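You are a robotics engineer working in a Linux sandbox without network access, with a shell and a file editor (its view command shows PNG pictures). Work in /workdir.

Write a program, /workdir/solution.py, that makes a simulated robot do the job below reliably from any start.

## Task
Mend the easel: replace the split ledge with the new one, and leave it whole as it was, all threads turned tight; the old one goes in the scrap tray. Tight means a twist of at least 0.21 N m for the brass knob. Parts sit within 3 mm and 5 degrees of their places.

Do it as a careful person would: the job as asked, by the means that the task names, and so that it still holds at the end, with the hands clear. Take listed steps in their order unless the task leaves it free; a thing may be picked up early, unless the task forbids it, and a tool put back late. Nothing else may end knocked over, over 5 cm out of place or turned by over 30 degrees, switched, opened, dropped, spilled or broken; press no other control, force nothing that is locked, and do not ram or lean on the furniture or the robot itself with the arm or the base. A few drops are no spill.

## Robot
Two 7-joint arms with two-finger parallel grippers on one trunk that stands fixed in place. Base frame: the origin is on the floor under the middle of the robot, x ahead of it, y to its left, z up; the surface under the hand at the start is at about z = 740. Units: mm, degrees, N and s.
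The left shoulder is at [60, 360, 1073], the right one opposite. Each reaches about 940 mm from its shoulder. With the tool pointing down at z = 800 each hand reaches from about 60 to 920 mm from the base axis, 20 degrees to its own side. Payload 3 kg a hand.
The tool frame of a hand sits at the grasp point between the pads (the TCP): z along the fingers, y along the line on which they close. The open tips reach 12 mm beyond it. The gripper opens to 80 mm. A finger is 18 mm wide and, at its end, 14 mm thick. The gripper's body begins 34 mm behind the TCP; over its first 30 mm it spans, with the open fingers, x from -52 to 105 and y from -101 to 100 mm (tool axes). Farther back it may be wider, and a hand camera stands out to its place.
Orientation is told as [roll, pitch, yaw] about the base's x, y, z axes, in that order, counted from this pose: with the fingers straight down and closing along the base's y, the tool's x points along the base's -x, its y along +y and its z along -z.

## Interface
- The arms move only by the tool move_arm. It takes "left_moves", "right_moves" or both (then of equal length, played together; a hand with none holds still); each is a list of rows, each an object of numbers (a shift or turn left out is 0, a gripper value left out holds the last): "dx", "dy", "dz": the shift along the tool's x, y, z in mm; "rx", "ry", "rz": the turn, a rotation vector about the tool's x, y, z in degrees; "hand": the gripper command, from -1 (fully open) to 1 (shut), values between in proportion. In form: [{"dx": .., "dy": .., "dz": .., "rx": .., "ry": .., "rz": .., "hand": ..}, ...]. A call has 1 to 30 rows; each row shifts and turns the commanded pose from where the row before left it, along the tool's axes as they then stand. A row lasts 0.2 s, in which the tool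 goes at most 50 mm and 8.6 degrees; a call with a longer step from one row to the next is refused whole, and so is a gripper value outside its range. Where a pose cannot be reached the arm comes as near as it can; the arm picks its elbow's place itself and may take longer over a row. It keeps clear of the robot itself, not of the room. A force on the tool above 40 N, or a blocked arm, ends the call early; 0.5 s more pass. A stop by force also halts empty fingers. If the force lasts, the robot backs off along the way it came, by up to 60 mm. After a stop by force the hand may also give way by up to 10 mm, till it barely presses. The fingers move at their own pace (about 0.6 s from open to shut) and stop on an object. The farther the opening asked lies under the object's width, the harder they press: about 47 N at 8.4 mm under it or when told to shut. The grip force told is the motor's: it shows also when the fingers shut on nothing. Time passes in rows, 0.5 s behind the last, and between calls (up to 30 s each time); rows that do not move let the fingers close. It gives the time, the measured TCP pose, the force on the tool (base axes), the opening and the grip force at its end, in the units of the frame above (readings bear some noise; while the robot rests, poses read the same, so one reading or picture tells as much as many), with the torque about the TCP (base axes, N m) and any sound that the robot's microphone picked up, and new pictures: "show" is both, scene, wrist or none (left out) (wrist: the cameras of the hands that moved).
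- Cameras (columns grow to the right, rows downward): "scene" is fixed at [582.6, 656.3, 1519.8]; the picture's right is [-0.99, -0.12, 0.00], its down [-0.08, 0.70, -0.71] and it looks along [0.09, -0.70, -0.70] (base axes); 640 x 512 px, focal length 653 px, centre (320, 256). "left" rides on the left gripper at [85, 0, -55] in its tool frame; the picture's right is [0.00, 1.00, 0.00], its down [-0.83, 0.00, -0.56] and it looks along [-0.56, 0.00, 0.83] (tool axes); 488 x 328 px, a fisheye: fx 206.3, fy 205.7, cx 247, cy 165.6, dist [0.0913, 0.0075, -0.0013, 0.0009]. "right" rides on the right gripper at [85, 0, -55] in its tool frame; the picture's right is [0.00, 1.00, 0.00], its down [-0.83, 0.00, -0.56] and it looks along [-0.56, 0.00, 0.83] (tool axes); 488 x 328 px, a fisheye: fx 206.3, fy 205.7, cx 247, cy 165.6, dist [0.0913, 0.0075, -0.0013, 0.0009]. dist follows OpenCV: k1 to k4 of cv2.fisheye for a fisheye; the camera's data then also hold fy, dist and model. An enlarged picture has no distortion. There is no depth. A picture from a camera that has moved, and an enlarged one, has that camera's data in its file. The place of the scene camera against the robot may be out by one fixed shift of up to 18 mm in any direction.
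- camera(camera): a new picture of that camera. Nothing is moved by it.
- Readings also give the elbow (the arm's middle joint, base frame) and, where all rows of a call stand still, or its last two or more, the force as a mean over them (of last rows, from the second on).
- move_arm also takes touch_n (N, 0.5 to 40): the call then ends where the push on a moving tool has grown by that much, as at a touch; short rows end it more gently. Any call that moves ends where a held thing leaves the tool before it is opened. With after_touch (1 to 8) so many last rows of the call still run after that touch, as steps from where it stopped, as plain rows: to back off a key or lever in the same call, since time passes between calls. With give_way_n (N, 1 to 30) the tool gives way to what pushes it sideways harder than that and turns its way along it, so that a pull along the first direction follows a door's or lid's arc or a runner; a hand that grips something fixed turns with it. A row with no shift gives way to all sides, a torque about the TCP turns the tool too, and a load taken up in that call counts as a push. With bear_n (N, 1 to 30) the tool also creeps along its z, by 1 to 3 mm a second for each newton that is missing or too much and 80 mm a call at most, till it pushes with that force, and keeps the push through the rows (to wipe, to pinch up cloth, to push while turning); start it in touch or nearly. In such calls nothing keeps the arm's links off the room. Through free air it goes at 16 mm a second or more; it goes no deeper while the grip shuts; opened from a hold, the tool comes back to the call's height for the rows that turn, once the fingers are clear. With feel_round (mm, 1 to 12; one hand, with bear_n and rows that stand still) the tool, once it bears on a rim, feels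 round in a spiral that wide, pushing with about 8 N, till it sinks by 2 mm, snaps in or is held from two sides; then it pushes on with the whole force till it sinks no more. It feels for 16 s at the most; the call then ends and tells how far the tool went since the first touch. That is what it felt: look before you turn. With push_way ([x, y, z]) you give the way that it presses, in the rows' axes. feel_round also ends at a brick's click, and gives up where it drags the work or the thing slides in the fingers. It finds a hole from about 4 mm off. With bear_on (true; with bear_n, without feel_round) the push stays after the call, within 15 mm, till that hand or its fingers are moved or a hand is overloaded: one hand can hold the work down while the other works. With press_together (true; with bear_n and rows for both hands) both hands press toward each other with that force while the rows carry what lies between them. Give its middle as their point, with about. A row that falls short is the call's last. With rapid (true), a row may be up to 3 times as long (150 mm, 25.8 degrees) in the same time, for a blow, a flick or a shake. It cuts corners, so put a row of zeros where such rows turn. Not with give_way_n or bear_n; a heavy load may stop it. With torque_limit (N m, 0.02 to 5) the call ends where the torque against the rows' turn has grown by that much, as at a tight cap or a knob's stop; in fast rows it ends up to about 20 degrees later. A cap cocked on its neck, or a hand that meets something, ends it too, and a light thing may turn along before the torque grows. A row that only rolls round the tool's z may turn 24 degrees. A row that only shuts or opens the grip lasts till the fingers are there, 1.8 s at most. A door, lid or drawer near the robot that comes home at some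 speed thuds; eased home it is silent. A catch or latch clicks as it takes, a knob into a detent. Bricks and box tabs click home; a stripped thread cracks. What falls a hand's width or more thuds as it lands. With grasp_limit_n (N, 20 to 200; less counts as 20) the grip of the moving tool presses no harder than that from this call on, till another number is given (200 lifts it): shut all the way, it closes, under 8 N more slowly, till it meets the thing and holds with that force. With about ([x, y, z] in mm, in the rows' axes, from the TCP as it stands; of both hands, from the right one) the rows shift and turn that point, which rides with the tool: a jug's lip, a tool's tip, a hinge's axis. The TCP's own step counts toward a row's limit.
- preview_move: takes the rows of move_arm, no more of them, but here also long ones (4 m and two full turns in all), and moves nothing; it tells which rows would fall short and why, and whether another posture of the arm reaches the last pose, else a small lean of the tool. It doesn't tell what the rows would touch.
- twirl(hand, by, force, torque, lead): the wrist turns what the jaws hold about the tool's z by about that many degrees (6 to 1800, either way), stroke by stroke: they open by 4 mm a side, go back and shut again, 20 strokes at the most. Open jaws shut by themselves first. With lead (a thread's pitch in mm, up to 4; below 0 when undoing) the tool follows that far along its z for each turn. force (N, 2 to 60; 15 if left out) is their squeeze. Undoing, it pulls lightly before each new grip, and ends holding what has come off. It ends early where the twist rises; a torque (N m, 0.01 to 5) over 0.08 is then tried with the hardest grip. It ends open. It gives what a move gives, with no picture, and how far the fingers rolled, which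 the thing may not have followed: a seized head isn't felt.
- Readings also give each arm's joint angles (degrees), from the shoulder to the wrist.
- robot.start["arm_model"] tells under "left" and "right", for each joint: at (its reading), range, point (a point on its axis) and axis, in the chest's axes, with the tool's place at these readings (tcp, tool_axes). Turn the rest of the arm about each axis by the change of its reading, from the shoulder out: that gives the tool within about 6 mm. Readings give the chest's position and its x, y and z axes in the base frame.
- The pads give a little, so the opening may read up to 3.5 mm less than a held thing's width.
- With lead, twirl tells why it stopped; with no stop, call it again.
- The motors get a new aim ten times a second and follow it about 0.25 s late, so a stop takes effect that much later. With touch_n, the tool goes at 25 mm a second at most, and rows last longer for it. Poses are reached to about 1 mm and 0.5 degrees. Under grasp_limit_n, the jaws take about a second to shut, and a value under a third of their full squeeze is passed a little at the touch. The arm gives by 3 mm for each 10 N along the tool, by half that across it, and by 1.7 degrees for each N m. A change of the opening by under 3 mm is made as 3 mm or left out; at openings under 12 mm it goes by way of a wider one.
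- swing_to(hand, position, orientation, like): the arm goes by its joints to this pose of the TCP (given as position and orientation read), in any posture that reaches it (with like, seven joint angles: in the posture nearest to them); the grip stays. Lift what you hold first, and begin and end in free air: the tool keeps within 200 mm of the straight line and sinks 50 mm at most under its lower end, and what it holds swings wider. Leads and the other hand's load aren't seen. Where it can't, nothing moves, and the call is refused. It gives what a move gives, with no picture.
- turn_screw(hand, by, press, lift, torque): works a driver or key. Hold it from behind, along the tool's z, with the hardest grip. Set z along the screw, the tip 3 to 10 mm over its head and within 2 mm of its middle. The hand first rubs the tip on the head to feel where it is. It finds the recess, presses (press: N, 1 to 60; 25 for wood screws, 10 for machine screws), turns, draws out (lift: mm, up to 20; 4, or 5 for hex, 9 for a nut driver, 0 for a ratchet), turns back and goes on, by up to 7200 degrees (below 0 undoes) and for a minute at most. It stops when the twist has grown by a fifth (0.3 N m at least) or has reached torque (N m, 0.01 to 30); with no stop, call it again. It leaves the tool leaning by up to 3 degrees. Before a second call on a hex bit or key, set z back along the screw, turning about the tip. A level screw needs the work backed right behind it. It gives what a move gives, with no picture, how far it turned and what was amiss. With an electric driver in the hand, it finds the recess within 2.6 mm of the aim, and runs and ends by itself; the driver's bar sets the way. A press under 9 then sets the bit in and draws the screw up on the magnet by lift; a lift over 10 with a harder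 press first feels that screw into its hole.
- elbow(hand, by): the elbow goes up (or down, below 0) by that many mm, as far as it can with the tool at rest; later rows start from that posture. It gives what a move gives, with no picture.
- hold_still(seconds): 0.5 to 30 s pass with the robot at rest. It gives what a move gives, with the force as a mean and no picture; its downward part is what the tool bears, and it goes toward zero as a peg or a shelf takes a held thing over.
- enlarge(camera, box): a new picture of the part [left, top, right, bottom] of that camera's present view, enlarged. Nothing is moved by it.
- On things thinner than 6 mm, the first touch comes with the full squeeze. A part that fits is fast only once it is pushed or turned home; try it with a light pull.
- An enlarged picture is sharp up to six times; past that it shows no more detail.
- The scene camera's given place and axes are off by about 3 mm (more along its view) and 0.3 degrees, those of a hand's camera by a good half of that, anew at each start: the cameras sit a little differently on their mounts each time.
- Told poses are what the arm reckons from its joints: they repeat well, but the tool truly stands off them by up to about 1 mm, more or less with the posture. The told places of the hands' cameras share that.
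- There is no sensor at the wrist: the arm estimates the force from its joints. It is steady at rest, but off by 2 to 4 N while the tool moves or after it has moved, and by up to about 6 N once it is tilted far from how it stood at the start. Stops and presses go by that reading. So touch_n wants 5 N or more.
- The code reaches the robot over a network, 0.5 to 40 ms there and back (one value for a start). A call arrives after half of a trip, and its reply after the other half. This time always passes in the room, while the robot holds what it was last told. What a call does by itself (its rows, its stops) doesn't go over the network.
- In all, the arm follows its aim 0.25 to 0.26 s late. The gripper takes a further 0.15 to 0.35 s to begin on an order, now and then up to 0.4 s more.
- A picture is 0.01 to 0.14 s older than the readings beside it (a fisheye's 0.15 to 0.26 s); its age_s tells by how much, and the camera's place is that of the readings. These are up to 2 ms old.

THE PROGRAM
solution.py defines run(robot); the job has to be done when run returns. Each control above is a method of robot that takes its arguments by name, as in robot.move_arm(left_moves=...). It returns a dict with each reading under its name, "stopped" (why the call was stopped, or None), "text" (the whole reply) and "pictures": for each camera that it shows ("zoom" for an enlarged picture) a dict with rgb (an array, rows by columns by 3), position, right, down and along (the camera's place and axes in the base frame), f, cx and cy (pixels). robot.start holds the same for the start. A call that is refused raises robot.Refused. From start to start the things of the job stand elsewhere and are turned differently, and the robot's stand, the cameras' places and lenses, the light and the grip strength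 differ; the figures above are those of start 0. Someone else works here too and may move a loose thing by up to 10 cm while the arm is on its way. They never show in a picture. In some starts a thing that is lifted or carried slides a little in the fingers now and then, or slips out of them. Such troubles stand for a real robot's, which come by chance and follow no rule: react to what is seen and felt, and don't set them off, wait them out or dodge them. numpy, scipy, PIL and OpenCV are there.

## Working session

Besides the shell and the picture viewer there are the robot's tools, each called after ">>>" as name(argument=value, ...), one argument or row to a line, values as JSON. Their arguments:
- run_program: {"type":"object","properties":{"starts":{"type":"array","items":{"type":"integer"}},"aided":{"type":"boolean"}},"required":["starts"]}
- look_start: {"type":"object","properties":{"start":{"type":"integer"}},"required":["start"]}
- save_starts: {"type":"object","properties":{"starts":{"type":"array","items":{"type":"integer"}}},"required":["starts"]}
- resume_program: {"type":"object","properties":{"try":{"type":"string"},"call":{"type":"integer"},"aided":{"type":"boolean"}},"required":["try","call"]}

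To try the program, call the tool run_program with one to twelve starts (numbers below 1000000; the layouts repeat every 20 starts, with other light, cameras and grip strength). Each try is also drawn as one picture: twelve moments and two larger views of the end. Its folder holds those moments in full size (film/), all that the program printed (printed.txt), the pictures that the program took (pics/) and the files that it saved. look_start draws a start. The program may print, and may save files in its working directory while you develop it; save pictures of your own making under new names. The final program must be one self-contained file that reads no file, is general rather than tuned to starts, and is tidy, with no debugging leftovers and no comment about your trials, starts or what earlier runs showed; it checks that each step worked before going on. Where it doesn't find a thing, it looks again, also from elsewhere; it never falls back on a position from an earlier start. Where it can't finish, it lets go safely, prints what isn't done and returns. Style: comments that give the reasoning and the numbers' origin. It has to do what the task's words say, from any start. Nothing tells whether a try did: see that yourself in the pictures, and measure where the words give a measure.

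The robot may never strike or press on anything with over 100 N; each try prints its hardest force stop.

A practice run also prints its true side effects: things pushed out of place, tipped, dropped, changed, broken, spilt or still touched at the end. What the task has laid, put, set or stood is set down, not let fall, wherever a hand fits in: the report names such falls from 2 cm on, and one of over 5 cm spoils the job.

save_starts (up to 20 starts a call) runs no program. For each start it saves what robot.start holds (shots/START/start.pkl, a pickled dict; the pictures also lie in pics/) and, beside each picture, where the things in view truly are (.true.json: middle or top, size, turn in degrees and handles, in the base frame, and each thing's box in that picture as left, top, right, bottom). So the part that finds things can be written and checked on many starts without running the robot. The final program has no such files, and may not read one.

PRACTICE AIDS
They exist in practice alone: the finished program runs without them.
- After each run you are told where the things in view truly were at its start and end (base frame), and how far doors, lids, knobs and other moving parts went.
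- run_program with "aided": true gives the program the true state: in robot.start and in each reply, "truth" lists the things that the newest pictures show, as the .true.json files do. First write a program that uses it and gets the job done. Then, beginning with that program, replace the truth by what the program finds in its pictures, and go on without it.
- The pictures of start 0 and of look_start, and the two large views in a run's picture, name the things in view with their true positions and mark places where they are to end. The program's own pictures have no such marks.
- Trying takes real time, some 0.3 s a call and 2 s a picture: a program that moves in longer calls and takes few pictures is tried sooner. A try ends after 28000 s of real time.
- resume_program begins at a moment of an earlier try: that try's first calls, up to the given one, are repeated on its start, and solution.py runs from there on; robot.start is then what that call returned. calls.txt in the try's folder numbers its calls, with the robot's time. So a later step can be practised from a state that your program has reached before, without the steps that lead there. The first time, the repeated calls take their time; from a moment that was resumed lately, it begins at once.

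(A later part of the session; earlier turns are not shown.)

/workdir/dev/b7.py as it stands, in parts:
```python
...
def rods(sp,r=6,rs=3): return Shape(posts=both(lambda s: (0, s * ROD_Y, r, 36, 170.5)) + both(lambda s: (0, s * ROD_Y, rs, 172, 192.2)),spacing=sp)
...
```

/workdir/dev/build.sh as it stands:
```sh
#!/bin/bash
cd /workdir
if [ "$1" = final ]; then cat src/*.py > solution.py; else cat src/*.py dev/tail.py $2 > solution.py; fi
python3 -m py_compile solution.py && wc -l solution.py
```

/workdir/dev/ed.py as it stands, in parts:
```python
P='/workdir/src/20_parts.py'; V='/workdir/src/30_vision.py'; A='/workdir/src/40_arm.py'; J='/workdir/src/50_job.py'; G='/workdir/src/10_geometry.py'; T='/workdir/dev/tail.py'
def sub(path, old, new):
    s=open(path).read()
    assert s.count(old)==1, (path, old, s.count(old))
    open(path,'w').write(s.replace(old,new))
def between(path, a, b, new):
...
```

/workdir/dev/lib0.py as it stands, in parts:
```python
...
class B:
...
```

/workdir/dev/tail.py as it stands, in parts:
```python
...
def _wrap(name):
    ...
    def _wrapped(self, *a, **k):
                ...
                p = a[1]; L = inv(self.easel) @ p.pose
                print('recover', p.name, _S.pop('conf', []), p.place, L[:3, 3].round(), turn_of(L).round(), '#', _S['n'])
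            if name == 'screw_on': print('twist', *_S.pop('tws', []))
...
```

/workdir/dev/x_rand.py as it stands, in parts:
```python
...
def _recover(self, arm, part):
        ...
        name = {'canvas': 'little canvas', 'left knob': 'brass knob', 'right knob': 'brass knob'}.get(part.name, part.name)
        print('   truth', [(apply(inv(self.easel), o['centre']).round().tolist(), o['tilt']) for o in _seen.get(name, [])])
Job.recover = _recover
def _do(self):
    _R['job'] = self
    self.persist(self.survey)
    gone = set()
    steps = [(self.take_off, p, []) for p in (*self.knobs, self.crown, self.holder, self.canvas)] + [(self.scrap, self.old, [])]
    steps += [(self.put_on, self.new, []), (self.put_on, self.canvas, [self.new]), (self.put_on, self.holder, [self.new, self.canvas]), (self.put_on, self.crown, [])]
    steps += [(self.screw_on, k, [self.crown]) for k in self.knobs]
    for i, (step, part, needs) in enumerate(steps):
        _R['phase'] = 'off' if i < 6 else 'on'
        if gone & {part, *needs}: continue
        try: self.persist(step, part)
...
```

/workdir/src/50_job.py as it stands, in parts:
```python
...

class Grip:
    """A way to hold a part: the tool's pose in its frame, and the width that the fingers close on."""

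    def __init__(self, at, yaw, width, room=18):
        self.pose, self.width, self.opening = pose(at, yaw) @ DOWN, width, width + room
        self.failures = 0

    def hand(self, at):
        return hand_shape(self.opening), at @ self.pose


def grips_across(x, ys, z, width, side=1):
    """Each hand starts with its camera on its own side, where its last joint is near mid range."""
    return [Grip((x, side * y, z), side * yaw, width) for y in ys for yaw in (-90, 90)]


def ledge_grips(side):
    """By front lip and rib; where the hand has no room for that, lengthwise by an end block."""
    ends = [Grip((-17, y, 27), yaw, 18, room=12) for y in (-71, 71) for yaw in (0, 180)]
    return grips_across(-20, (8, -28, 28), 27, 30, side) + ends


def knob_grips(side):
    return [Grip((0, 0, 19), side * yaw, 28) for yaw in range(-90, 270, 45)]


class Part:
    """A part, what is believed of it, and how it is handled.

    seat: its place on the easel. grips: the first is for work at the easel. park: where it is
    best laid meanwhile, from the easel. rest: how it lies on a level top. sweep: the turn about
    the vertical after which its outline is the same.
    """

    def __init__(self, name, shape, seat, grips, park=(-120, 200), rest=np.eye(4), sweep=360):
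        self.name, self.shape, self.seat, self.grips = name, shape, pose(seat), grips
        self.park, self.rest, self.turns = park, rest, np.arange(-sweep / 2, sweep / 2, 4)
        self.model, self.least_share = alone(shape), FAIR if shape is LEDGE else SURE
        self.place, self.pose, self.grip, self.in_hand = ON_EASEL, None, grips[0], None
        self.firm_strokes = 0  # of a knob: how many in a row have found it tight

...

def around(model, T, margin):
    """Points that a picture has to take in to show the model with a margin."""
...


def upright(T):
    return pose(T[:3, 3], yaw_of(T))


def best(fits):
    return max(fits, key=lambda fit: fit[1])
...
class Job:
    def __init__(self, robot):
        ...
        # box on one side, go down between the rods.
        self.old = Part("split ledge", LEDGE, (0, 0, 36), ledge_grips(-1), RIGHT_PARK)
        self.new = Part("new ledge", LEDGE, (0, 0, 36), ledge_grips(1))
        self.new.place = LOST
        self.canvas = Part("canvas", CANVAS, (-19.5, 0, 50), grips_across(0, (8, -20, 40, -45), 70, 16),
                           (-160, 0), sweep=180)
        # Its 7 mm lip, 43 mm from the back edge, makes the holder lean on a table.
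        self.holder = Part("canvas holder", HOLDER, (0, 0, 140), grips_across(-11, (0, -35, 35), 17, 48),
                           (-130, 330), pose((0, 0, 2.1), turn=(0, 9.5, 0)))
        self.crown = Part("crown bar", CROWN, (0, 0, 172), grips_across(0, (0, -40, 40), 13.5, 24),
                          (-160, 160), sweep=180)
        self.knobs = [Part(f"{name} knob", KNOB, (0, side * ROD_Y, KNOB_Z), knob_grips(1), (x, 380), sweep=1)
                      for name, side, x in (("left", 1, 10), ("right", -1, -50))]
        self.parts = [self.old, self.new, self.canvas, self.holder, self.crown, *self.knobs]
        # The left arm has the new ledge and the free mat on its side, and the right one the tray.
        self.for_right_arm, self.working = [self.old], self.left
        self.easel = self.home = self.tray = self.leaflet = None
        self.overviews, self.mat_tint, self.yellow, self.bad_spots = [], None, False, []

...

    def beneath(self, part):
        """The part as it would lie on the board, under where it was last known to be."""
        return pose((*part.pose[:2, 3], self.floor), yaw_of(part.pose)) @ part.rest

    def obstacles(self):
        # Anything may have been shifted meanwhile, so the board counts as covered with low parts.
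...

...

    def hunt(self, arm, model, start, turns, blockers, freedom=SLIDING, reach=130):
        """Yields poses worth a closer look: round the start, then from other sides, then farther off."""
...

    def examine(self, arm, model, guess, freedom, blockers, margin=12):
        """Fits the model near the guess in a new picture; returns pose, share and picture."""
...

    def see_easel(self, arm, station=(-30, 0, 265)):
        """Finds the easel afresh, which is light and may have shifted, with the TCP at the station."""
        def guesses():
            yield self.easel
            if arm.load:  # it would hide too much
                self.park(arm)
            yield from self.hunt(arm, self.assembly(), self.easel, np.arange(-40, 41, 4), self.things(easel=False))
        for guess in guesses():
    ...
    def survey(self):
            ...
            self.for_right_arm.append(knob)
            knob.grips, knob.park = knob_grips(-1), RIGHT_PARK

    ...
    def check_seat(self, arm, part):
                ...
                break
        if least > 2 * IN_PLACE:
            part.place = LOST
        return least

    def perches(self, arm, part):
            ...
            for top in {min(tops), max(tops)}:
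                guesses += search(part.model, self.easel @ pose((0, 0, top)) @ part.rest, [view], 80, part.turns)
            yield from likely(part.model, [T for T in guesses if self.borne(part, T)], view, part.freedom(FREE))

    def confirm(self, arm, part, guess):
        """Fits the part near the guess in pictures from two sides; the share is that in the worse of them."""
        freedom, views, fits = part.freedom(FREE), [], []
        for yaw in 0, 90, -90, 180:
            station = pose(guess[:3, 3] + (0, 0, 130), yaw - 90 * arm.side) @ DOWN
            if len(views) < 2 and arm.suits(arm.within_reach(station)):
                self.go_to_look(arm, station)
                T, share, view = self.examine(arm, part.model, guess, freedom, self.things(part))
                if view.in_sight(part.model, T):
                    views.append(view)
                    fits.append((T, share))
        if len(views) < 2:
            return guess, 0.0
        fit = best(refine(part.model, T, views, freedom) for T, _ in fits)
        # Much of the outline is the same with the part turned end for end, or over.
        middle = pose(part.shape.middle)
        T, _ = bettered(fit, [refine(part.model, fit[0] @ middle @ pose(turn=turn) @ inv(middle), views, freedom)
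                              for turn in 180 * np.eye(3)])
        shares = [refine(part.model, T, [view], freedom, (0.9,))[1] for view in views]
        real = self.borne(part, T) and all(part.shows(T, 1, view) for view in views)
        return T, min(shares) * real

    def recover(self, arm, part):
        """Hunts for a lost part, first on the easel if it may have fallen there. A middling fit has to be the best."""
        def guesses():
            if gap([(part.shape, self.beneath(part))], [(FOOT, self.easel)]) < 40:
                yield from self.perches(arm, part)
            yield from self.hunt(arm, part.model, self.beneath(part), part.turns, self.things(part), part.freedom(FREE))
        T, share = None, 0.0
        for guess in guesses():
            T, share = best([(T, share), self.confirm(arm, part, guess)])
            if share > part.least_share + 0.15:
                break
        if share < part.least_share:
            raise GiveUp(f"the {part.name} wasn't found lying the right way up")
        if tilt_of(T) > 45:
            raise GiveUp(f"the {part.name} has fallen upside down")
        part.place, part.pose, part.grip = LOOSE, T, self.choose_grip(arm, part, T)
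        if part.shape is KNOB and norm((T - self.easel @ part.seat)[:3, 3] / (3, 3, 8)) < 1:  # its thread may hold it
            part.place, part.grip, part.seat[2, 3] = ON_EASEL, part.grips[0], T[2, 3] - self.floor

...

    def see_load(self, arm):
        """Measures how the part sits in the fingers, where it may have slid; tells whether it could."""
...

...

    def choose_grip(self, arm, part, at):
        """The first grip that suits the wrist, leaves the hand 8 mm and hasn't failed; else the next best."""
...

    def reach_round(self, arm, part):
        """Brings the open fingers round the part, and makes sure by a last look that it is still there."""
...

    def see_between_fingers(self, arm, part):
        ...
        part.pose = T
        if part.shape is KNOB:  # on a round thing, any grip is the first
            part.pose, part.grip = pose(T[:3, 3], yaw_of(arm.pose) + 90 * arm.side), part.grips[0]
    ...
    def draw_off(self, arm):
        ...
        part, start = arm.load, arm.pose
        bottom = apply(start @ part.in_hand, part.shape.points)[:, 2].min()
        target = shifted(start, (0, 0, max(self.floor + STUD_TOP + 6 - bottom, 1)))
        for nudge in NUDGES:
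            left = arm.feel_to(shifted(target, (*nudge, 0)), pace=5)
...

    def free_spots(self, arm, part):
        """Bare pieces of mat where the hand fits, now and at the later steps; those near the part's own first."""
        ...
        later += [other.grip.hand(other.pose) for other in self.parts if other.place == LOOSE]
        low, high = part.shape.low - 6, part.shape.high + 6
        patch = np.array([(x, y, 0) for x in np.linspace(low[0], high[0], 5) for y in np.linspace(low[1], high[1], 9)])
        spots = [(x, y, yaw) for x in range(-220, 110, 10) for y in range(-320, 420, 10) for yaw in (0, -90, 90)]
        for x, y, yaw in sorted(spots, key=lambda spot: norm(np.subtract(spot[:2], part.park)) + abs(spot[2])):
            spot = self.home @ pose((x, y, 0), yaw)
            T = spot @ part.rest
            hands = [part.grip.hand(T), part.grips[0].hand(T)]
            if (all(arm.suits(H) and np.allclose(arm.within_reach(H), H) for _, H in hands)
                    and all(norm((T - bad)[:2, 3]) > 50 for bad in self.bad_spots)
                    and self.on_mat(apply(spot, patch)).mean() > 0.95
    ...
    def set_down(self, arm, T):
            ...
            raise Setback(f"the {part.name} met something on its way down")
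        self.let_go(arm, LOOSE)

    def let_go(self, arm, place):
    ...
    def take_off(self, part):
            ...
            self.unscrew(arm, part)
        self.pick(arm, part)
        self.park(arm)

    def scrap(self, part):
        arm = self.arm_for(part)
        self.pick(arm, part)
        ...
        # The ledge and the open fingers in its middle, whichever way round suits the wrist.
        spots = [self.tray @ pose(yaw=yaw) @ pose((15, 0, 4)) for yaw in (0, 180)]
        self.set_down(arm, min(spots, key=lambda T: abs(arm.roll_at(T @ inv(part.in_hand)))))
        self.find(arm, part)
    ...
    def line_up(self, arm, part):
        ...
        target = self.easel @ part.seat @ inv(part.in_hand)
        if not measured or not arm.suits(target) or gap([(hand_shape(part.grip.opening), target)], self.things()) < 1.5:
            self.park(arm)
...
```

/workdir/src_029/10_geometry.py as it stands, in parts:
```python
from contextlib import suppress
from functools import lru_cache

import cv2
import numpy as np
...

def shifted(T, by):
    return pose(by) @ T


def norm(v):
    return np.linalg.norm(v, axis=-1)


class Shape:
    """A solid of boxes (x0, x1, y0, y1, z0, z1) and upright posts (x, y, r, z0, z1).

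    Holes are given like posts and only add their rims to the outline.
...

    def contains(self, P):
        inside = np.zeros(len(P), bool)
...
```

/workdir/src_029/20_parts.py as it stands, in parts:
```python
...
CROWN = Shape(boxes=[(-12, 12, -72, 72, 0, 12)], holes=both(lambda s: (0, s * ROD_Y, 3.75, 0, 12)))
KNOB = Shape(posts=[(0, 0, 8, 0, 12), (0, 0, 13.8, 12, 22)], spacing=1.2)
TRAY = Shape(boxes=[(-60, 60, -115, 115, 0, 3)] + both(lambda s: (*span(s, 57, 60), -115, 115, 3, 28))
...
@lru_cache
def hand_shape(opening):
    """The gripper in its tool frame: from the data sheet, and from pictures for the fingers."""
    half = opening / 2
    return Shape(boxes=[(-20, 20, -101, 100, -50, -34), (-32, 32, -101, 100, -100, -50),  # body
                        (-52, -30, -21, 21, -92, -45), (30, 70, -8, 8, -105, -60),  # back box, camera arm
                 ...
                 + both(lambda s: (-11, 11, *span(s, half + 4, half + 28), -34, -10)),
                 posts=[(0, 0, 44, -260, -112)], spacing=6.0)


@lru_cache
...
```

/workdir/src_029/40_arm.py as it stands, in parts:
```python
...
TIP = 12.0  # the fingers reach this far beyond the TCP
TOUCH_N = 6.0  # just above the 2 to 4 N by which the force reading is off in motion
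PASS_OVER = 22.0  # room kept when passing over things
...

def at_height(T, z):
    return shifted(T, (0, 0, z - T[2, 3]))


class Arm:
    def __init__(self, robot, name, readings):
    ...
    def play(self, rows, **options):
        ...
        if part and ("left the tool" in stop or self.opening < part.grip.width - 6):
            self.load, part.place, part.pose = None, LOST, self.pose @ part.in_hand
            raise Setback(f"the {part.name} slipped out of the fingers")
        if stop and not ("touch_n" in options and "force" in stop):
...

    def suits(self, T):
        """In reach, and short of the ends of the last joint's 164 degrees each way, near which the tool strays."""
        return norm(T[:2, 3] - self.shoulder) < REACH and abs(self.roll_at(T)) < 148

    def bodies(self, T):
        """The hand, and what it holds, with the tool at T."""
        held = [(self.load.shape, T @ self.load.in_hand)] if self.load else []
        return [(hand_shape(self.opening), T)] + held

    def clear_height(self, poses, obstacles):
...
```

View /workdir/dev/m.png

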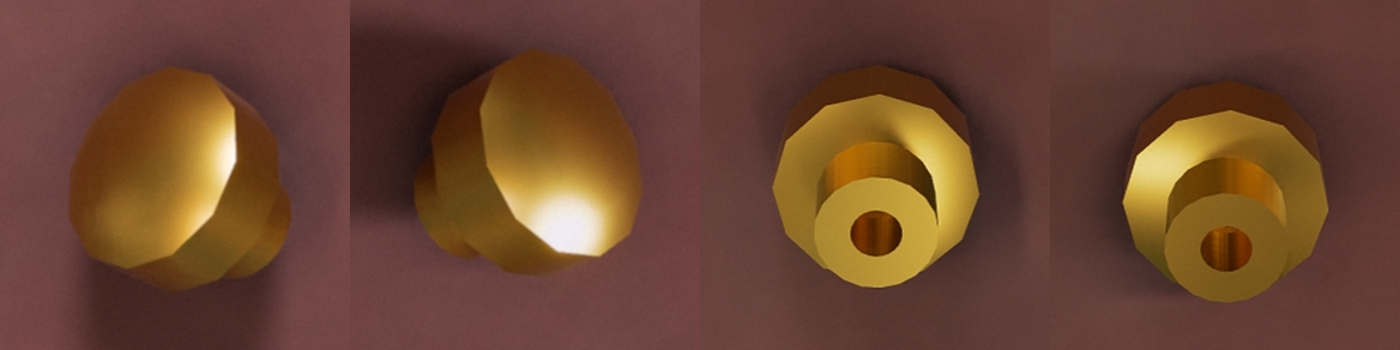

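```bash
cd /workdir/dev && cat > e14.py <<'EOF'
from ed import *
sub(P, '''KNOB = Shape(posts=[(0, 0, 8, 0, 12), (0, 0, 13.8, 12, 22)], spacing=1.2)''',
 '''KNOB = Shape(posts=[(0, 0, 8, 0, 12), (0, 0, 13.8, 12, 22), (0, 0, 0.1, 24.9, 25)], spacing=1.2)  # neck, head, dome''')
sub(P, '''def hand_shape(opening):
    """The gripper in its tool frame: from the data sheet, and from pictures for the fingers."""
    half = opening / 2
''', '''def hand_shape(opening, leaning=False):
    """The gripper in its tool frame: from the data sheet, and from pictures for the fingers."""
    half = opening / 2
    wrist = [(0, 0, 130, -270, -170)] if leaning else []  # its elbow-like bend may stand out to any side
''')
sub(P, '''posts=[(0, 0, 44, -260, -112)], spacing=6.0)

''', '''posts=[(0, 0, 44, -260, -112)] + wrist, spacing=6.0)


def hand_at(T, opening):
    return hand_shape(opening, tilt_of(T) < 150), T

''')
sub(G, '''def shifted(T, by):
    return pose(by) @ T
''', '''def shifted(T, by):
    return pose(by) @ T


def at_height(T, z):
    return shifted(T, (0, 0, z - T[2, 3]))


def upright(T):
    return pose(T[:3, 3], yaw_of(T))
''')
sub(A, '''def at_height(T, z):
    return shifted(T, (0, 0, z - T[2, 3]))


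''', '')
sub(J, '''def upright(T):
    return pose(T[:3, 3], yaw_of(T))


''', '')
sub(G, '''    def contains(self, P):''', '''    def lowest(self, T):
        return apply(T, self.points)[:, 2].min()

    def contains(self, P):''')
sub(A, '''        return [(hand_shape(self.opening), T)] + held''', '''        return [hand_at(T, self.opening)] + held''')
between(A, '''    def suits(self, T):''', '''    def bodies(''', '''    def suits(self, T):
        """In reach, and short of the ends of the last joint's 164 degrees each way, near which the tool strays.

        The fingers mustn't point away from the shoulder either: the wrist would straighten, and flip.
        """
        away = (T @ WRIST)[:2, 3] - self.shoulder
        return norm(away) < REACH and abs(self.roll_at(T)) < 148 and T[:2, 2] @ away < 0.2 * norm(away)

''')
sub(A, '''TOUCH_N =''', '''WRIST = pose((0, 0, -200))  # in the tool frame
TOUCH_N =''')
sub(A, '''            self.load, part.place, part.pose = None, LOST, self.pose @ part.in_hand
''', '''            self.load, part.place, part.fallen, part.pose = None, LOST, True, self.pose @ part.in_hand
''')
between(J, '''class Grip:''', '''def around(''', '''class Grip:
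    """A way to hold a part: the tool's pose in its frame, and the width that the fingers close on.

    It takes the part as it lies in `lie`, and lays it down as in `then`. Without these, it is for the upright part.
    """

    def __init__(self, tool, width, room=18, lie=None, then=None):
        self.pose, self.width, self.opening, self.lie, self.then = tool, width, width + room, lie, then
        self.tips = lie is not None and lie[2, :3] @ then[2, :3] < 0.9
        self.failures = 0

    def hand(self, at):
        return hand_at(at @ self.pose, self.opening)


def grips_across(x, ys, z, width, side=1):
    """Each hand starts with its camera on its own side, where its last joint is near mid range."""
    return [Grip(pose((x, side * y, z), side * yaw) @ DOWN, width) for y in ys for yaw in (-90, 90)]


def ledge_grips(side):
    """By front lip and rib; where the hand has no room for that, lengthwise by an end block."""
    ends = [Grip(pose((-17, y, 27), yaw) @ DOWN, 18, room=12) for y in (-71, 71) for yaw in (0, 180)]
    return grips_across(-20, (8, -28, 28), 27, 30, side) + ends


def knob_grips(side):
    return [Grip(pose((0, 0, 19), side * yaw) @ DOWN, 28) for yaw in range(-90, 270, 45)]


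def lying(shape, turned):
    """The pose of the shape, so turned, on the ground with its middle over the origin."""
    return shifted(turned, (*-apply(turned, shape.middle)[:2], -shape.lowest(turned)))


def fallen_grips(shape, turn, tippings=(), y=0.0):
    """Grips for the shape as it lies after that turn: some that tip it, then upright ones that only carry it.

    A tipping (y, z, way, lean, last lean) has the hand's back toward +y or -y, and leans the hand toward its back,
    about the line on which the fingers close. Over the board it may lean by 46 degrees that way, and
    by 20 toward its camera; the fingers' corners then reach 15 mm below the TCP.
    """
    lie, grips = lying(shape, pose(turn=turn)), []
    carrying = [(y, max(apply(lie, shape.points)[:, 2].max() - 14, 13.5), way, 0, 0) for way in (-1, 1)]
    pads = np.mgrid[-9:10:2, -40:41, -10:13:2].reshape(3, -1).T
    for y, z, way, lean, last_lean in [*tippings, *carrying]:
        tool = inv(lie) @ pose((0, y, z), 90 * way) @ pose(turn=(0, lean, 0)) @ DOWN
        across = pads[shape.contains(apply(tool, pads)) > 0, 1]
        then = lying(shape, pose(turn=(0, last_lean - lean, 0)) @ pose(yaw=-90 * way) @ lie)
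        grips.append(Grip(tool @ pose((0, (across.min() + across.max()) / 2, 0)), int(np.ptp(across)) + 1, 18, lie, then))
    return grips


def fallen_bar_grips(shape):
    """A bar on its side or back is stood on end, and from there laid down upright.

    It is held so near its end that this stays clear of the gripper's body.
    """
    (width, length, height), grips = shape.high - shape.low, []
    for turn, top in (90, width), (180, height), (270, width):
        tippings = [(end * (length / 2 - 22), max(top - 14, 16.5), end, 45, -45) for end in (-1, 1)]
        grips += fallen_grips(shape, (0, turn, 0), tippings)
    for end in -1, 1:
        grips += fallen_grips(shape, (90 * end, 0, 0), [(end * (height / 2 - 16.5), length - 22, end, -45, 45)])
    return grips


def fallen_knob_grips():
    """It may lie on head and neck, on the head's rim or on the dome, and rights itself from within 30 degrees."""
    grips = []
    for tilt in 62, 90, 180:
        y, lean = -4.5 * np.sin(np.radians(tilt)), max(46 - tilt, -20)  # the head's middle is 4.5 mm off the knob's
        grips += fallen_grips(KNOB, (tilt, 0, 0), [(y, 16.5, 1, lean, 46), (y, 16.5, -1, 46, lean)], y)
    return grips


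class Part:
    """A part, what is believed of it, and how it is handled.

    seat: its place on the easel. grips: the first is for work at the easel. park: where it is
    best laid meanwhile, from the easel. rest: how it lies upright on a level top. sweep: the turn
    about the vertical after which its outline is the same.
    """

    def __init__(self, name, shape, seat, grips, park=(-120, 200), rest=np.eye(4), sweep=360):
        self.name, self.shape, self.seat, self.grips = name, shape, pose(seat), grips
        self.park, self.rest, self.sweep = park, rest, sweep
        self.model, self.least_share = alone(shape), FAIR if shape is LEDGE else SURE
        self.place, self.pose, self.grip, self.in_hand = ON_EASEL, None, grips[0], None
        self.fallen = False
        self.firm_strokes = 0  # of a knob: how many in a row have found it tight

    @property
    def lies(self):
        """The ways in which it may now lie."""
        others = {id(grip.lie): grip.lie for grip in self.grips if grip.lie is not None and self.fallen}
        return [self.rest, *others.values()]

    def grips_at(self, T):
        lie = max(self.lies, key=lambda lie: lie[2, :3] @ T[2, :3])
        return [grip for grip in self.grips if grip.lie is (None if lie is self.rest else lie)]

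    def laid(self):
        """How it is to be laid down from the present grip."""
        return self.rest if self.grip.then is None else self.grip.then

    def search(self, at, views, reach, keep=5):
        """Poses worth fitting, on a level top round that point."""
        found = []
        for lie in self.lies:
            sweep = self.sweep if lie is self.rest else 360
            found += search(self.model, shifted(lie, at), views, reach, np.arange(-sweep / 2, sweep / 2, 4), keep=keep)
        return found

    def freedom(self, wanted):
        """A knob is too stubby to show a small lean."""
        return UPRIGHT if self.shape is KNOB else wanted

    def shows(self, T, share, view):
        """Whether a fit is truly the part. A bar's long edges fit anywhere along it, so its ends count apart."""
        return share > self.least_share and end_share(self.model, T, view) > FAIR


''')
between(J, '''        self.old = Part(''', '''        self.parts = ''', '''        self.old = Part("split ledge", LEDGE, (0, 0, 36), ledge_grips(-1), RIGHT_PARK)
        self.old.grips += [grip for grip in fallen_bar_grips(LEDGE) if not grip.tips]  # scrap may lie any way up
        self.new = Part("new ledge", LEDGE, (0, 0, 36), ledge_grips(1) + fallen_bar_grips(LEDGE))
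        self.new.place = LOST
        self.canvas = Part("canvas", CANVAS, (-19.5, 0, 50), grips_across(0, (8, -20, 40, -45), 70, 16),
                           (-160, 0), sweep=180)
        # Its 7 mm lip, 43 mm from the back edge, makes the holder lean on a table; on another part it leans more.
        self.holder = Part("canvas holder", HOLDER, (0, 0, 140), grips_across(-11, (0, -35, 35), 17, 48),
                           (-130, 330), pose((0, 0, 2.1), turn=(0, 9.5, 0)))
        self.holder.grips += fallen_bar_grips(HOLDER) + fallen_grips(HOLDER, (0, 22, 0))
        self.crown = Part("crown bar", CROWN, (0, 0, 172), grips_across(0, (0, -40, 40), 13.5, 24),
                          (-160, 160), sweep=180)
        # The crown bar is the same either way up.
        self.crown.grips += [grip for grip in fallen_bar_grips(CROWN) if tilt_of(grip.lie) < 135]
        self.knobs = [Part(f"{name} knob", KNOB, (0, side * ROD_Y, KNOB_Z), knob_grips(1) + fallen_knob_grips(),
                           (x, 380), sweep=1) for name, side, x in (("left", 1, 10), ("right", -1, -50))]
''')
sub(J, '''knob.grips, knob.park = knob_grips(-1), RIGHT_PARK''', '''knob.grips, knob.park = knob_grips(-1) + fallen_knob_grips(), RIGHT_PARK''')
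between(J, '''    def beneath(self, part):''', '''    def obstacles(self):''', '''    def beneath(self, part):
        """The part on the board, straight under where it was last known to be."""
        return shifted(part.pose, (0, 0, self.floor - part.shape.lowest(part.pose)))

''')
between(J, '''    def hunt(self''', '''    def examine(''', '''    def hunt(self, arm, model, start, seek, blockers, freedom=SLIDING, reach=130):
        """Yields poses worth a closer look: round the start, then from other sides, then farther off.

        seek(point, views, reach) gives guesses round a point of the board.
        """
        for x, y, yaw in (0, 0, 0), (0, 0, 90), (0, 0, -90), (0, 200, 0), (0, -200, 0), (-150, 0, 0), (150, 0, 0):
            centre = (start[0, 3] + x, start[1, 3] + y, self.floor)
            view = self.overview(arm, centre, yaw, reach + 70, blockers)
            guesses = [T for T in seek(centre, [view], reach) if np.allclose(self.onto_board(T), T)]
            yield from likely(model, guesses, view, freedom)

''')
sub(J, '''        def guesses():
            yield self.easel
''', '''        def seek(at, views, reach):
            return search(self.assembly(), pose(at, yaw_of(self.easel)), views, reach, np.arange(-40, 41, 4))

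        def guesses():
            yield self.easel
''')
sub(J, '''self.hunt(arm, self.assembly(), self.easel, np.arange(-40, 41, 4), self.things(easel=False))''', '''self.hunt(arm, self.assembly(), self.easel, seek, self.things(easel=False))''')
sub(J, '''        if least > 2 * IN_PLACE:
            part.place = LOST
''', '''        if least > 2 * IN_PLACE:
            part.place, part.fallen = LOST, True
''')
sub(J, '''                guesses += search(part.model, self.easel @ pose((0, 0, top)) @ part.rest, [view], 80, part.turns)
''', '''                guesses += part.search(apply(self.easel, (0, 0, top)), [view], 80)
''')
between(J, '''    def confirm(self''', '''    def see_load(''', '''    def confirm(self, arm, part, guess):
        """The best fit of the part near the guess in pictures from two sides, and its share in the worse of them."""
        middle, views = apply(guess, part.shape.middle), []
        for yaw in 0, 90, -90, 180:
            station = pose(middle + (0, 0, 120), yaw - 90 * arm.side) @ DOWN
            if len(views) < 2 and arm.suits(arm.within_reach(station)):
                self.go_to_look(arm, station)
                view = arm.look(around(part.model, guess, 30), self.things(part))
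                if view.in_sight(part.model, guess):
                    views.append(view)
        if len(views) < 2:
            return guess, 0.0
        # Much of the outline is the same with the part turned round or over, so all lies compete.
        level = part.shape.lowest(guess)
        guesses = [guess] + part.search((*middle[:2], level if level > self.floor + 12 else self.floor), views, 24, 3)
        fits = [refine(part.model, T, views, part.freedom(FREE), (5, 3, 2, 1.3, 0.9)) for T in guesses]
        T, _ = best([(guess, 0.0)] + [(T, share) for T, share in fits if self.borne(part, T)])
        T, _ = refine(part.model, T, views, part.freedom(FREE))
        if not self.borne(part, T) or not all(view.in_sight(part.model, T) and part.shows(T, 1, view) for view in views):
            return T, 0.0
        return T, min(refine(part.model, T, [view], SHIFTING, (0.9,))[1] for view in views)

    def recover(self, arm, part):
        """Hunts for a lost part, first where it may have fallen. A middling fit only counts if no better turns up."""
        def guesses():
            if part.fallen and gap([(part.shape, self.beneath(part))], [(FOOT, self.easel)]) < 30:
                yield from self.perches(arm, part)
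            elif part.fallen:
                yield self.beneath(part)
            yield from self.hunt(arm, part.model, part.pose, part.search, self.things(part), part.freedom(FREE))
        T, share = None, 0.0
        for guess in guesses():
            T, share = best([(T, share), self.confirm(arm, part, guess)])
            if share > part.least_share + 0.17:
                break
        if share < part.least_share:
            raise GiveUp(f"the {part.name} wasn't found lying so that it can be taken")
        part.place, part.pose = LOOSE, T
        # Back on its seat, it is held in line by the rods. A knob's thread holds it up to 7 mm higher.
        error = inv(self.easel @ part.seat) @ T
        if norm(error[:2, 3]) < 3 and tilt_of(error) < 5 and abs(error[2, 3]) < (8 if part.shape is KNOB else 2):
            if part.shape is KNOB:
                part.place, part.seat[2, 3] = ON_EASEL, T[2, 3] - self.floor
            elif abs(yaw_of(error)) < 5:
                part.place = ON_EASEL

    def find(self, arm, part):
        """Looks at the part from close above its grip; where it isn't there, hunts for it."""
        if part.place == LOOSE:
            station = upright(part.pose @ self.choose_grip(arm, part).pose) @ DOWN
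            self.go_to_look(arm, shifted(station, (0, 0, 70)))
            T, share, view = self.examine(arm, part.model, part.pose, part.freedom(FREE), self.things(part))
            if part.shows(T, share, view) and view.in_sight(part.model, T) and self.borne(part, T):
                part.pose = T
            else:
                part.place = LOST
        if part.place == LOST:
            self.recover(arm, part)
        if part.place == ON_EASEL:
            part.grip = part.grips[0]
            self.see_easel(arm, (*(part.seat @ part.grip.pose)[:2, 3], 255))
            part.pose = self.easel @ part.seat
        else:
            part.grip = self.choose_grip(arm, part)

''')
between(J, '''    def choose_grip(''', '''    def reach_round(''', '''    def handy(self, arm, H):
        """Whether that pose of the tool suits the arm, and keeps its wrist off the walls."""
        return arm.suits(H) and np.allclose(self.onto_board(H @ WRIST), H @ WRIST)

    def choose_grip(self, arm, part):
        """The first grip that is handy, leaves the hand 8 mm and hasn't failed; else the next best."""
        def merit(grip):
            hand = grip.hand(part.pose)
            return min(gap([hand], self.things(part)), 8) - 3 * grip.failures - (0 if self.handy(arm, hand[1]) else 9)
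        return max(part.grips_at(part.pose), key=merit)

''')
sub(J, '''        if part.shape is KNOB:  # on a round thing, any grip is the first''', '''        if part.shape is KNOB and part.grip.lie is None:  # on a round thing, any grip is the first''')
sub(J, '''        bottom = apply(start @ part.in_hand, part.shape.points)[:, 2].min()
        target = shifted(start, (0, 0, max(self.floor + STUD_TOP + 6 - bottom, 1)))
''', '''        target = shifted(start, (0, 0, max(self.floor + STUD_TOP + 6 - part.shape.lowest(start @ part.in_hand), 1)))
''')
sub(J, '''    def free_spots(''', '''    def pick_squarely(self, arm, part):
        """Takes the part by its first grip. Till that can be done, it is laid down anew or tipped toward upright."""
        for _ in range(8):
            self.pick(arm, part)
            if part.grip is part.grips[0]:
                return
            self.park(arm)
        raise GiveUp(f"the {part.name} couldn't be set upright")

    def free_spots(''')
between(J, '''        low, high = part.shape.low - 6''', '''        patch =''', '''        points = apply(part.laid(), part.shape.points)
        low, high = points.min(0) - 6, points.max(0) + 6
''')
sub(J, '''        spots = [(x, y, yaw) for x in range(-220, 110, 10) for y in range(-320, 420, 10) for yaw in (0, -90, 90)]
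''', '''        spots = product(range(-220, 110, 10), range(-320, 420, 10), (0, -90, 90, 180))
''')
sub(G, '''from functools import lru_cache
''', '''from functools import lru_cache
from itertools import product
''')
sub(J, '''            T = spot @ part.rest
            hands = [part.grip.hand(T), part.grips[0].hand(T)]
            if (all(arm.suits(H) and np.allclose(arm.within_reach(H), H) for _, H in hands)
''', '''            T = spot @ part.laid()
            hands = [grip.hand(T) for grip in (part.grip, part.grips_at(T)[-1 if part.grip.tips else 0])]
            if (all(self.handy(arm, H) and np.allclose(arm.within_reach(H), H) for _, H in hands)
''')
sub(J, '''        self.let_go(arm, LOOSE)
''', '''        self.let_go(arm, LOST if part.grip.tips else LOOSE)  # a tipped part has yet to settle
''')
sub(J, '''        self.pick(arm, part)
        self.park(arm)

    def scrap''', '''        self.pick_squarely(arm, part)
        self.park(arm)

    def scrap''')
sub(J, '''        self.pick(arm, part)
        if part.grip is not part.grips[0]:
            self.park(arm)
            self.pick(arm, part)
''', '''        self.pick_squarely(arm, part)
''')
sub(J, '''        spots = [self.tray @ pose(yaw=yaw) @ pose((15, 0, 4)) for yaw in (0, 180)]
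''', '''        laid = lying(part.shape, part.rest if part.grip.lie is None else part.grip.lie)
        spots = [self.tray @ pose(yaw=yaw) @ pose((4, 0, 4)) @ laid for yaw in (0, 180)]
''')
sub(J, '''gap([(hand_shape(part.grip.opening), target)], self.things())''', '''gap([hand_at(target, part.grip.opening)], self.things())''')
EOF
python3 e14.py && cd .. && dev/build.sh dev && python3 - <<'EOF'
src=''.join(open(f'/workdir/src/{f}').read() for f in ['10_geometry.py','20_parts.py','30_vision.py','40_arm.py','50_job.py'])
exec(src); np.set_printoptions(precision=1,suppress=True)
import time; t=time.time()
for name,sh,gs in ('crown',CROWN,fallen_bar_grips(CROWN)),('holder',HOLDER,fallen_bar_grips(HOLDER)+fallen_grips(HOLDER,(0,22,0))),('ledge',LEDGE,fallen_bar_grips(LEDGE)),('knob',KNOB,fallen_knob_grips()):
    for g in gs:
        hs,H=g.hand(g.lie); hs2,H2=g.hand(g.then)
        print(name,'up',g.lie[2,:3],'->',g.then[2,:3],'w',g.width,'tcp',H[:3,3],'low %.1f %.1f'%(hs.lowest(H),hs2.lowest(H2)),'gap %.1f'%gap([(hs,H)],[(sh,g.lie)]),'yaw2 %.0f'%yaw_of(H2),g.tips)
print(time.time()-t)
EOF
```

```text
1687 solution.py
crown up [-1.  0.  0.] -> [-0. -1.  0.] w 13 tcp [  0.  -50.   16.5] low 1.7 73.2 gap 9.5 yaw2 -0 True
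crown up [-1.  0.  0.] -> [-0.  1.  0.] w 13 tcp [ 0.  50.  16.5] low 1.7 73.2 gap 9.5 yaw2 -0 True
crown up [-1.  0.  0.] -> [-1.  0.  0.] w 13 tcp [ 0.   0.  13.5] low 1.5 1.5 gap 9.5 yaw2 -0 False
crown up [-1.  0.  0.] -> [-1.  0.  0.] w 13 tcp [ 0.   0.  13.5] low 1.5 1.5 gap 9.5 yaw2 -0 False
crown up [-0.  0. -1.] -> [-0. -1. -0.] w 25 tcp [  0.  -50.   16.5] low 1.7 73.2 gap 9.5 yaw2 -0 True
crown up [-0.  0. -1.] -> [-0.  1. -0.] w 25 tcp [ 0.  50.  16.5] low 1.7 73.2 gap 9.5 yaw2 -0 True
crown up [-0.  0. -1.] -> [-0.  0. -1.] w 25 tcp [ 0.   0.  13.5] low 1.5 1.5 gap 9.5 yaw2 -0 False
crown up [-0.  0. -1.] -> [-0.  0. -1.] w 25 tcp [ 0.   0.  13.5] low 1.5 1.5 gap 9.5 yaw2 0 False
crown up [ 1.  0. -0.] -> [ 0. -1. -0.] w 13 tcp [  0.  -50.   16.5] low 1.7 73.2 gap 9.5 yaw2 -0 True
crown up [ 1.  0. -0.] -> [ 0.  1. -0.] w 13 tcp [ 0.  50.  16.5] low 1.7 73.2 gap 9.5 yaw2 -0 True
crown up [ 1.  0. -0.] -> [ 1.  0. -0.] w 13 tcp [ 0.   0.  13.5] low 1.5 1.5 gap 9.5 yaw2 -0 False
crown up [ 1.  0. -0.] -> [ 1.  0. -0.] w 13 tcp [ 0.   0.  13.5] low 1.5 1.5 gap 9.5 yaw2 -0 False
crown up [ 0. -1.  0.] -> [-0.  0.  1.] w 24 tcp [ -0.5  10.5 122. ] low 73.2 1.7 gap 8.5 yaw2 -0 True
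crown up [ 0. -1.  0.] -> [ 0. -1.  0.] w 25 tcp [  0.   0. 130.] low 118.0 118.0 gap 9.5 yaw2 -0 False
crown up [ 0. -1.  0.] -> [ 0. -1.  0.] w 25 tcp [  0.   0. 130.] low 118.0 118.0 gap 9.5 yaw2 -0 False
crown up [0. 1. 0.] -> [-0.  0.  1.] w 24 tcp [ -0.5 -10.5 122. ] low 73.2 1.7 gap 8.5 yaw2 -0 True
crown up [0. 1. 0.] -> [0. 1. 0.] w 25 tcp [  0.   0. 130.] low 118.0 118.0 gap 9.5 yaw2 -0 False
crown up [0. 1. 0.] -> [0. 1. 0.] w 25 tcp [  0.   0. 130.] low 118.0 118.0 gap 9.5 yaw2 -0 False
holder up [-1.  0.  0.] -> [-0. -1.  0.] w 14 tcp [  3.5 -50.   34. ] low 19.2 73.2 gap 2.6 yaw2 -0 True
holder up [-1.  0.  0.] -> [-0.  1.  0.] w 14 tcp [ 3.5 50.  34. ] low 19.2 73.2 gap 2.6 yaw2 -0 True
holder up [-1.  0.  0.] -> [-1.  0.  0.] w 21 tcp [ 0.  0. 34.] low 22.0 22.0 gap 9.0 yaw2 -0 False
holder up [-1.  0.  0.] -> [-1.  0.  0.] w 21 tcp [ 0.  0. 34.] low 22.0 22.0 gap 9.0 yaw2 -0 False
holder up [-0.  0. -1.] -> [-0. -1. -0.] w 47 tcp [  0.  -50.   16.5] low 1.7 73.2 gap 8.5 yaw2 -0 True
holder up [-0.  0. -1.] -> [-0.  1. -0.] w 47 tcp [ 0.  50.  16.5] low 1.7 73.2 gap 8.5 yaw2 -0 True
holder up [-0.  0. -1.] -> [-0.  0. -1.] w 48 tcp [-0.5 -0.  13.5] low 1.5 1.5 gap 8.5 yaw2 -0 False
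holder up [-0.  0. -1.] -> [-0.  0. -1.] w 48 tcp [-0.5  0.  13.5] low 1.5 1.5 gap 8.5 yaw2 0 False
holder up [ 1.  0. -0.] -> [ 0. -1. -0.] w 14 tcp [ -3.5 -50.   34. ] low 19.2 73.2 gap 8.5 yaw2 -0 True
holder up [ 1.  0. -0.] -> [ 0.  1. -0.] w 14 tcp [-3.5 50.  34. ] low 19.2 73.2 gap 8.5 yaw2 -0 True
holder up [ 1.  0. -0.] -> [ 1.  0. -0.] w 14 tcp [-3.5 -0.  34. ] low 22.0 22.0 gap 9.0 yaw2 -0 False
holder up [ 1.  0. -0.] -> [ 1.  0. -0.] w 14 tcp [-3.5  0.  34. ] low 22.0 22.0 gap 9.0 yaw2 -0 False
holder up [ 0. -1.  0.] -> [-0.  0.  1.] w 47 tcp [  0.   6. 122.] low 73.2 1.7 gap 8.5 yaw2 -0 True
holder up [ 0. -1.  0.] -> [ 0. -1.  0.] w 48 tcp [  0.5   0.  130. ] low 118.0 118.0 gap 8.5 yaw2 -0 False
holder up [ 0. -1.  0.] -> [ 0. -1.  0.] w 47 tcp [  0.   0. 130.] low 118.0 118.0 gap 8.5 yaw2 -0 False
holder up [0. 1. 0.] -> [-0.  0.  1.] w 47 tcp [  0.  -6. 122.] low 73.2 1.7 gap 8.5 yaw2 -0 True
holder up [0. 1. 0.] -> [0. 1. 0.] w 47 tcp [  0.   0. 130.] low 118.0 118.0 gap 8.5 yaw2 -0 False
holder up [0. 1. 0.] -> [0. 1. 0.] w 48 tcp [  0.5   0.  130. ] low 118.0 118.0 gap 8.5 yaw2 -0 False
holder up [-0.4  0.   0.9] -> [-0.4  0.   0.9] w 52 tcp [ 0.5  0.  17. ] low 5.0 5.0 gap 8.3 yaw2 -0 False
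holder up [-0.4  0.   0.9] -> [-0.4  0.   0.9] w 52 tcp [ 0.5 -0.  17. ] low 5.0 5.0 gap 8.3 yaw2 0 False
ledge up [-1.  0.  0.] -> [-0. -1.  0.] w 22 tcp [ -0.5 -58.   34. ] low 19.2 89.2 gap 8.5 yaw2 -0 True
ledge up [-1.  0.  0.] -> [-0.  1.  0.] w 22 tcp [-0.5 58.  34. ] low 19.2 89.2 gap 8.5 yaw2 -0 True
ledge up [-1.  0.  0.] -> [-1.  0.  0.] w 22 tcp [-0.5 -0.  34. ] low 22.0 22.0 gap 8.5 yaw2 -0 False
ledge up [-1.  0.  0.] -> [-1.  0.  0.] w 22 tcp [-0.5  0.  34. ] low 22.0 22.0 gap 8.5 yaw2 -0 False
ledge up [-0.  0. -1.] -> [-0. -1. -0.] w 48 tcp [ -0.5 -58.   16.5] low 1.7 89.2 gap 8.5 yaw2 -0 True
ledge up [-0.  0. -1.] -> [-0.  1. -0.] w 48 tcp [-0.5 58.  16.5] low 1.7 89.2 gap 8.5 yaw2 -0 True
ledge up [-0.  0. -1.] -> [-0.  0. -1.] w 48 tcp [-0.5 -0.  13.5] low 1.5 1.5 gap 8.5 yaw2 -0 False
ledge up [-0.  0. -1.] -> [-0.  0. -1.] w 48 tcp [-0.5  0.  13.5] low 1.5 1.5 gap 8.5 yaw2 0 False
ledge up [ 1.  0. -0.] -> [ 0. -1. -0.] w 15 tcp [  4. -58.  34.] low 19.2 89.2 gap 3.1 yaw2 -0 True
ledge up [ 1.  0. -0.] -> [ 0.  1. -0.] w 15 tcp [ 4. 58. 34.] low 19.2 89.2 gap 3.1 yaw2 -0 True
ledge up [ 1.  0. -0.] -> [ 1.  0. -0.] w 22 tcp [ 0.5  0.  34. ] low 22.0 22.0 gap 8.5 yaw2 -0 False
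ledge up [ 1.  0. -0.] -> [ 1.  0. -0.] w 22 tcp [ 0.5 -0.  34. ] low 22.0 22.0 gap 8.5 yaw2 -0 False
ledge up [ 0. -1.  0.] -> [-0.  0.  1.] w 47 tcp [  0.    5.5 138. ] low 89.2 1.7 gap 8.5 yaw2 -0 True
ledge up [ 0. -1.  0.] -> [ 0. -1.  0.] w 47 tcp [  0.   0. 146.] low 134.0 134.0 gap 8.5 yaw2 -0 False
ledge up [ 0. -1.  0.] -> [ 0. -1.  0.] w 48 tcp [  0.5   0.  146. ] low 134.0 134.0 gap 8.5 yaw2 -0 False
ledge up [0. 1. 0.] -> [-0.  0.  1.] w 47 tcp [  0.   -5.5 138. ] low 89.2 1.7 gap 8.5 yaw2 -0 True
ledge up [0. 1. 0.] -> [0. 1. 0.] w 48 tcp [  0.5   0.  146. ] low 134.0 134.0 gap 8.5 yaw2 -0 False
ledge up [0. 1. 0.] -> [0. 1. 0.] w 47 tcp [  0.   0. 146.] low 134.0 134.0 gap 8.5 yaw2 -0 False
knob up [0.  0.9 0.5] -> [-0.  0.  1.] w 27 tcp [ 0.  -4.  16.5] low 2.5 2.9 gap 8.7 yaw2 0 True
knob up [0.  0.9 0.5] -> [0. 0. 1.] w 27 tcp [ 0.  -4.  16.5] low 1.7 3.7 gap 8.7 yaw2 -0 True
knob up [0.  0.9 0.5] -> [0.  0.9 0.5] w 27 tcp [ 0.  -4.  15.6] low 3.6 3.6 gap 8.7 yaw2 0 False
knob up [0.  0.9 0.5] -> [0.  0.9 0.5] w 27 tcp [ 0.  -4.  15.6] low 3.6 3.6 gap 8.7 yaw2 -0 False
knob up [0. 1. 0.] -> [-0.   0.4  0.9] w 27 tcp [ 0.  -4.5 16.5] low 2.1 5.1 gap 8.7 yaw2 -0 True
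knob up [0. 1. 0.] -> [0.  0.4 0.9] w 27 tcp [ 0.  -4.5 16.5] low 1.7 5.5 gap 8.7 yaw2 -0 True
knob up [0. 1. 0.] -> [0. 1. 0.] w 27 tcp [ 0.  -4.5 13.6] low 1.6 1.6 gap 8.7 yaw2 -0 False
knob up [0. 1. 0.] -> [0. 1. 0.] w 27 tcp [ 0.  -4.5 13.6] low 1.6 1.6 gap 8.7 yaw2 -0 False
knob up [ 0.  0. -1.] -> [-0.   0.9 -0.4] w 27 tcp [ 0.  -0.  16.5] low 2.1 3.3 gap 8.7 yaw2 -0 True
knob up [ 0.  0. -1.] -> [ 0.   0.9 -0.4] w 27 tcp [ 0.  -0.  16.5] low 1.7 3.7 gap 8.7 yaw2 0 True
knob up [ 0.  0. -1.] -> [ 0.  0. -1.] w 27 tcp [ 0.  -0.  13.5] low 1.5 1.5 gap 8.7 yaw2 0 False
knob up [ 0.  0. -1.] -> [ 0.  0. -1.] w 27 tcp [ 0.  -0.  13.5] low 1.5 1.5 gap 8.7 yaw2 -0 False
1.122617483139038
```

```bash
cd /workdir/dev && cat > e15.py <<'EOF'
from ed import *
sub(J, '''            hands = [grip.hand(T) for grip in (part.grip, part.grips_at(T)[-1 if part.grip.tips else 0])]
''', '''            hands = [part.grip.hand(T)] + ([] if part.grip.tips else [part.grips_at(T)[0].hand(T)])
''')
sub(T, '''                print('recover', p.name, _S.pop('conf', []), p.place, L[:3, 3].round(), turn_of(L).round(), '#', _S['n'])''',
'''                c = _S.pop('conf', [])
                print('rec', p.name, len(c), max(c or [0]), p.place[:3], apply(L, p.shape.middle).round().astype(int).tolist(), L[2, :3].round(1).tolist(), '#%d' % _S['n'])''')
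EOF
python3 e15.py; cd ..; python3 - <<'EOF'
s=open('dev/x_rand.py').read()
s=s.replace("print('   truth', [(apply(inv(self.easel), o['centre']).round().tolist(), o['tilt']) for o in _seen.get(name, [])])",
"""c = [(apply(inv(self.easel), o['centre']).round().astype(int).tolist(), o['tilt']) for o in _seen.get(name, [])]
        m = apply(inv(self.easel) @ part.pose, part.shape.middle)
        if part.place == LOST or not any(norm(m - a) < 5 and abs(t - tilt_of(part.pose)) < 8 for a, t in c): print('   TRUTH', c)""")
open('dev/x_rand.py','w').write(s)
s=s.replace("P=0.5","P=0.0")
s=s.replace("""def _do(self):
    _R['job'] = self
    self.persist(self.survey)
    gone = set()
""","""def _tumble(self, part):
    arm = self.arm_for(part); rng = _R['rng']
    self.persist(self.pick, arm, part)
    spot = next(self.free_spots(arm, part))
    xy = (-90, 300) if arm.side > 0 else (-10, -240)
    if part.shape is KNOB: xy = (-60, 290)
    H = self.home @ pose((*xy, 140), -90 * arm.side) @ DOWN
    self.go(arm, H)
    roll = rng.uniform(55, 80)
    arm.move(pose(H[:3, 3], turn=(0, roll, 0)) @ shifted(H, -H[:3, 3]))
    arm.call('move_arm', **{f'{arm.name}_moves': [{'hand': -1}, {}, {}]})
    part.pose = arm.pose @ part.in_hand; arm.load, part.place, part.fallen = None, LOST, True
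    arm.rise(40); arm.move(shifted(H, (0, 0, 40)))
    print('TUMBLE', part.name, round(roll), '#', _S['n'])
def _do(self):
    _R['job'] = self
    self.persist(self.survey)
    gone = set()
    def _off(part):
        self.take_off(part)
    def _again(part):
        if part.place != LOST and not part.fallen: _tumble(self, part)
        (self.scrap if part is self.old else self.take_off)(part)
""")
s=s.replace("""    for i, (step, part, needs) in enumerate(steps):
        _R['phase'] = 'off' if i < 6 else 'on'
""","""    pick = [self.parts[k] for k in _R['rng'].choice([0, 1, 3, 4, 5, 6], 3, replace=False)]
    for p in pick:
        k = 0 if p is self.new else [q for _, q, _ in steps].index(p) + (p is not self.old)
        steps[k:k + (p is self.old)] = [(_again, p, [])]
    for i, (step, part, needs) in enumerate(steps):
""")
open('dev/x_tumble.py','w').write(s)
EOF
dev/build.sh dev dev/x_tumble.py
```

```text
1774 solution.py
```

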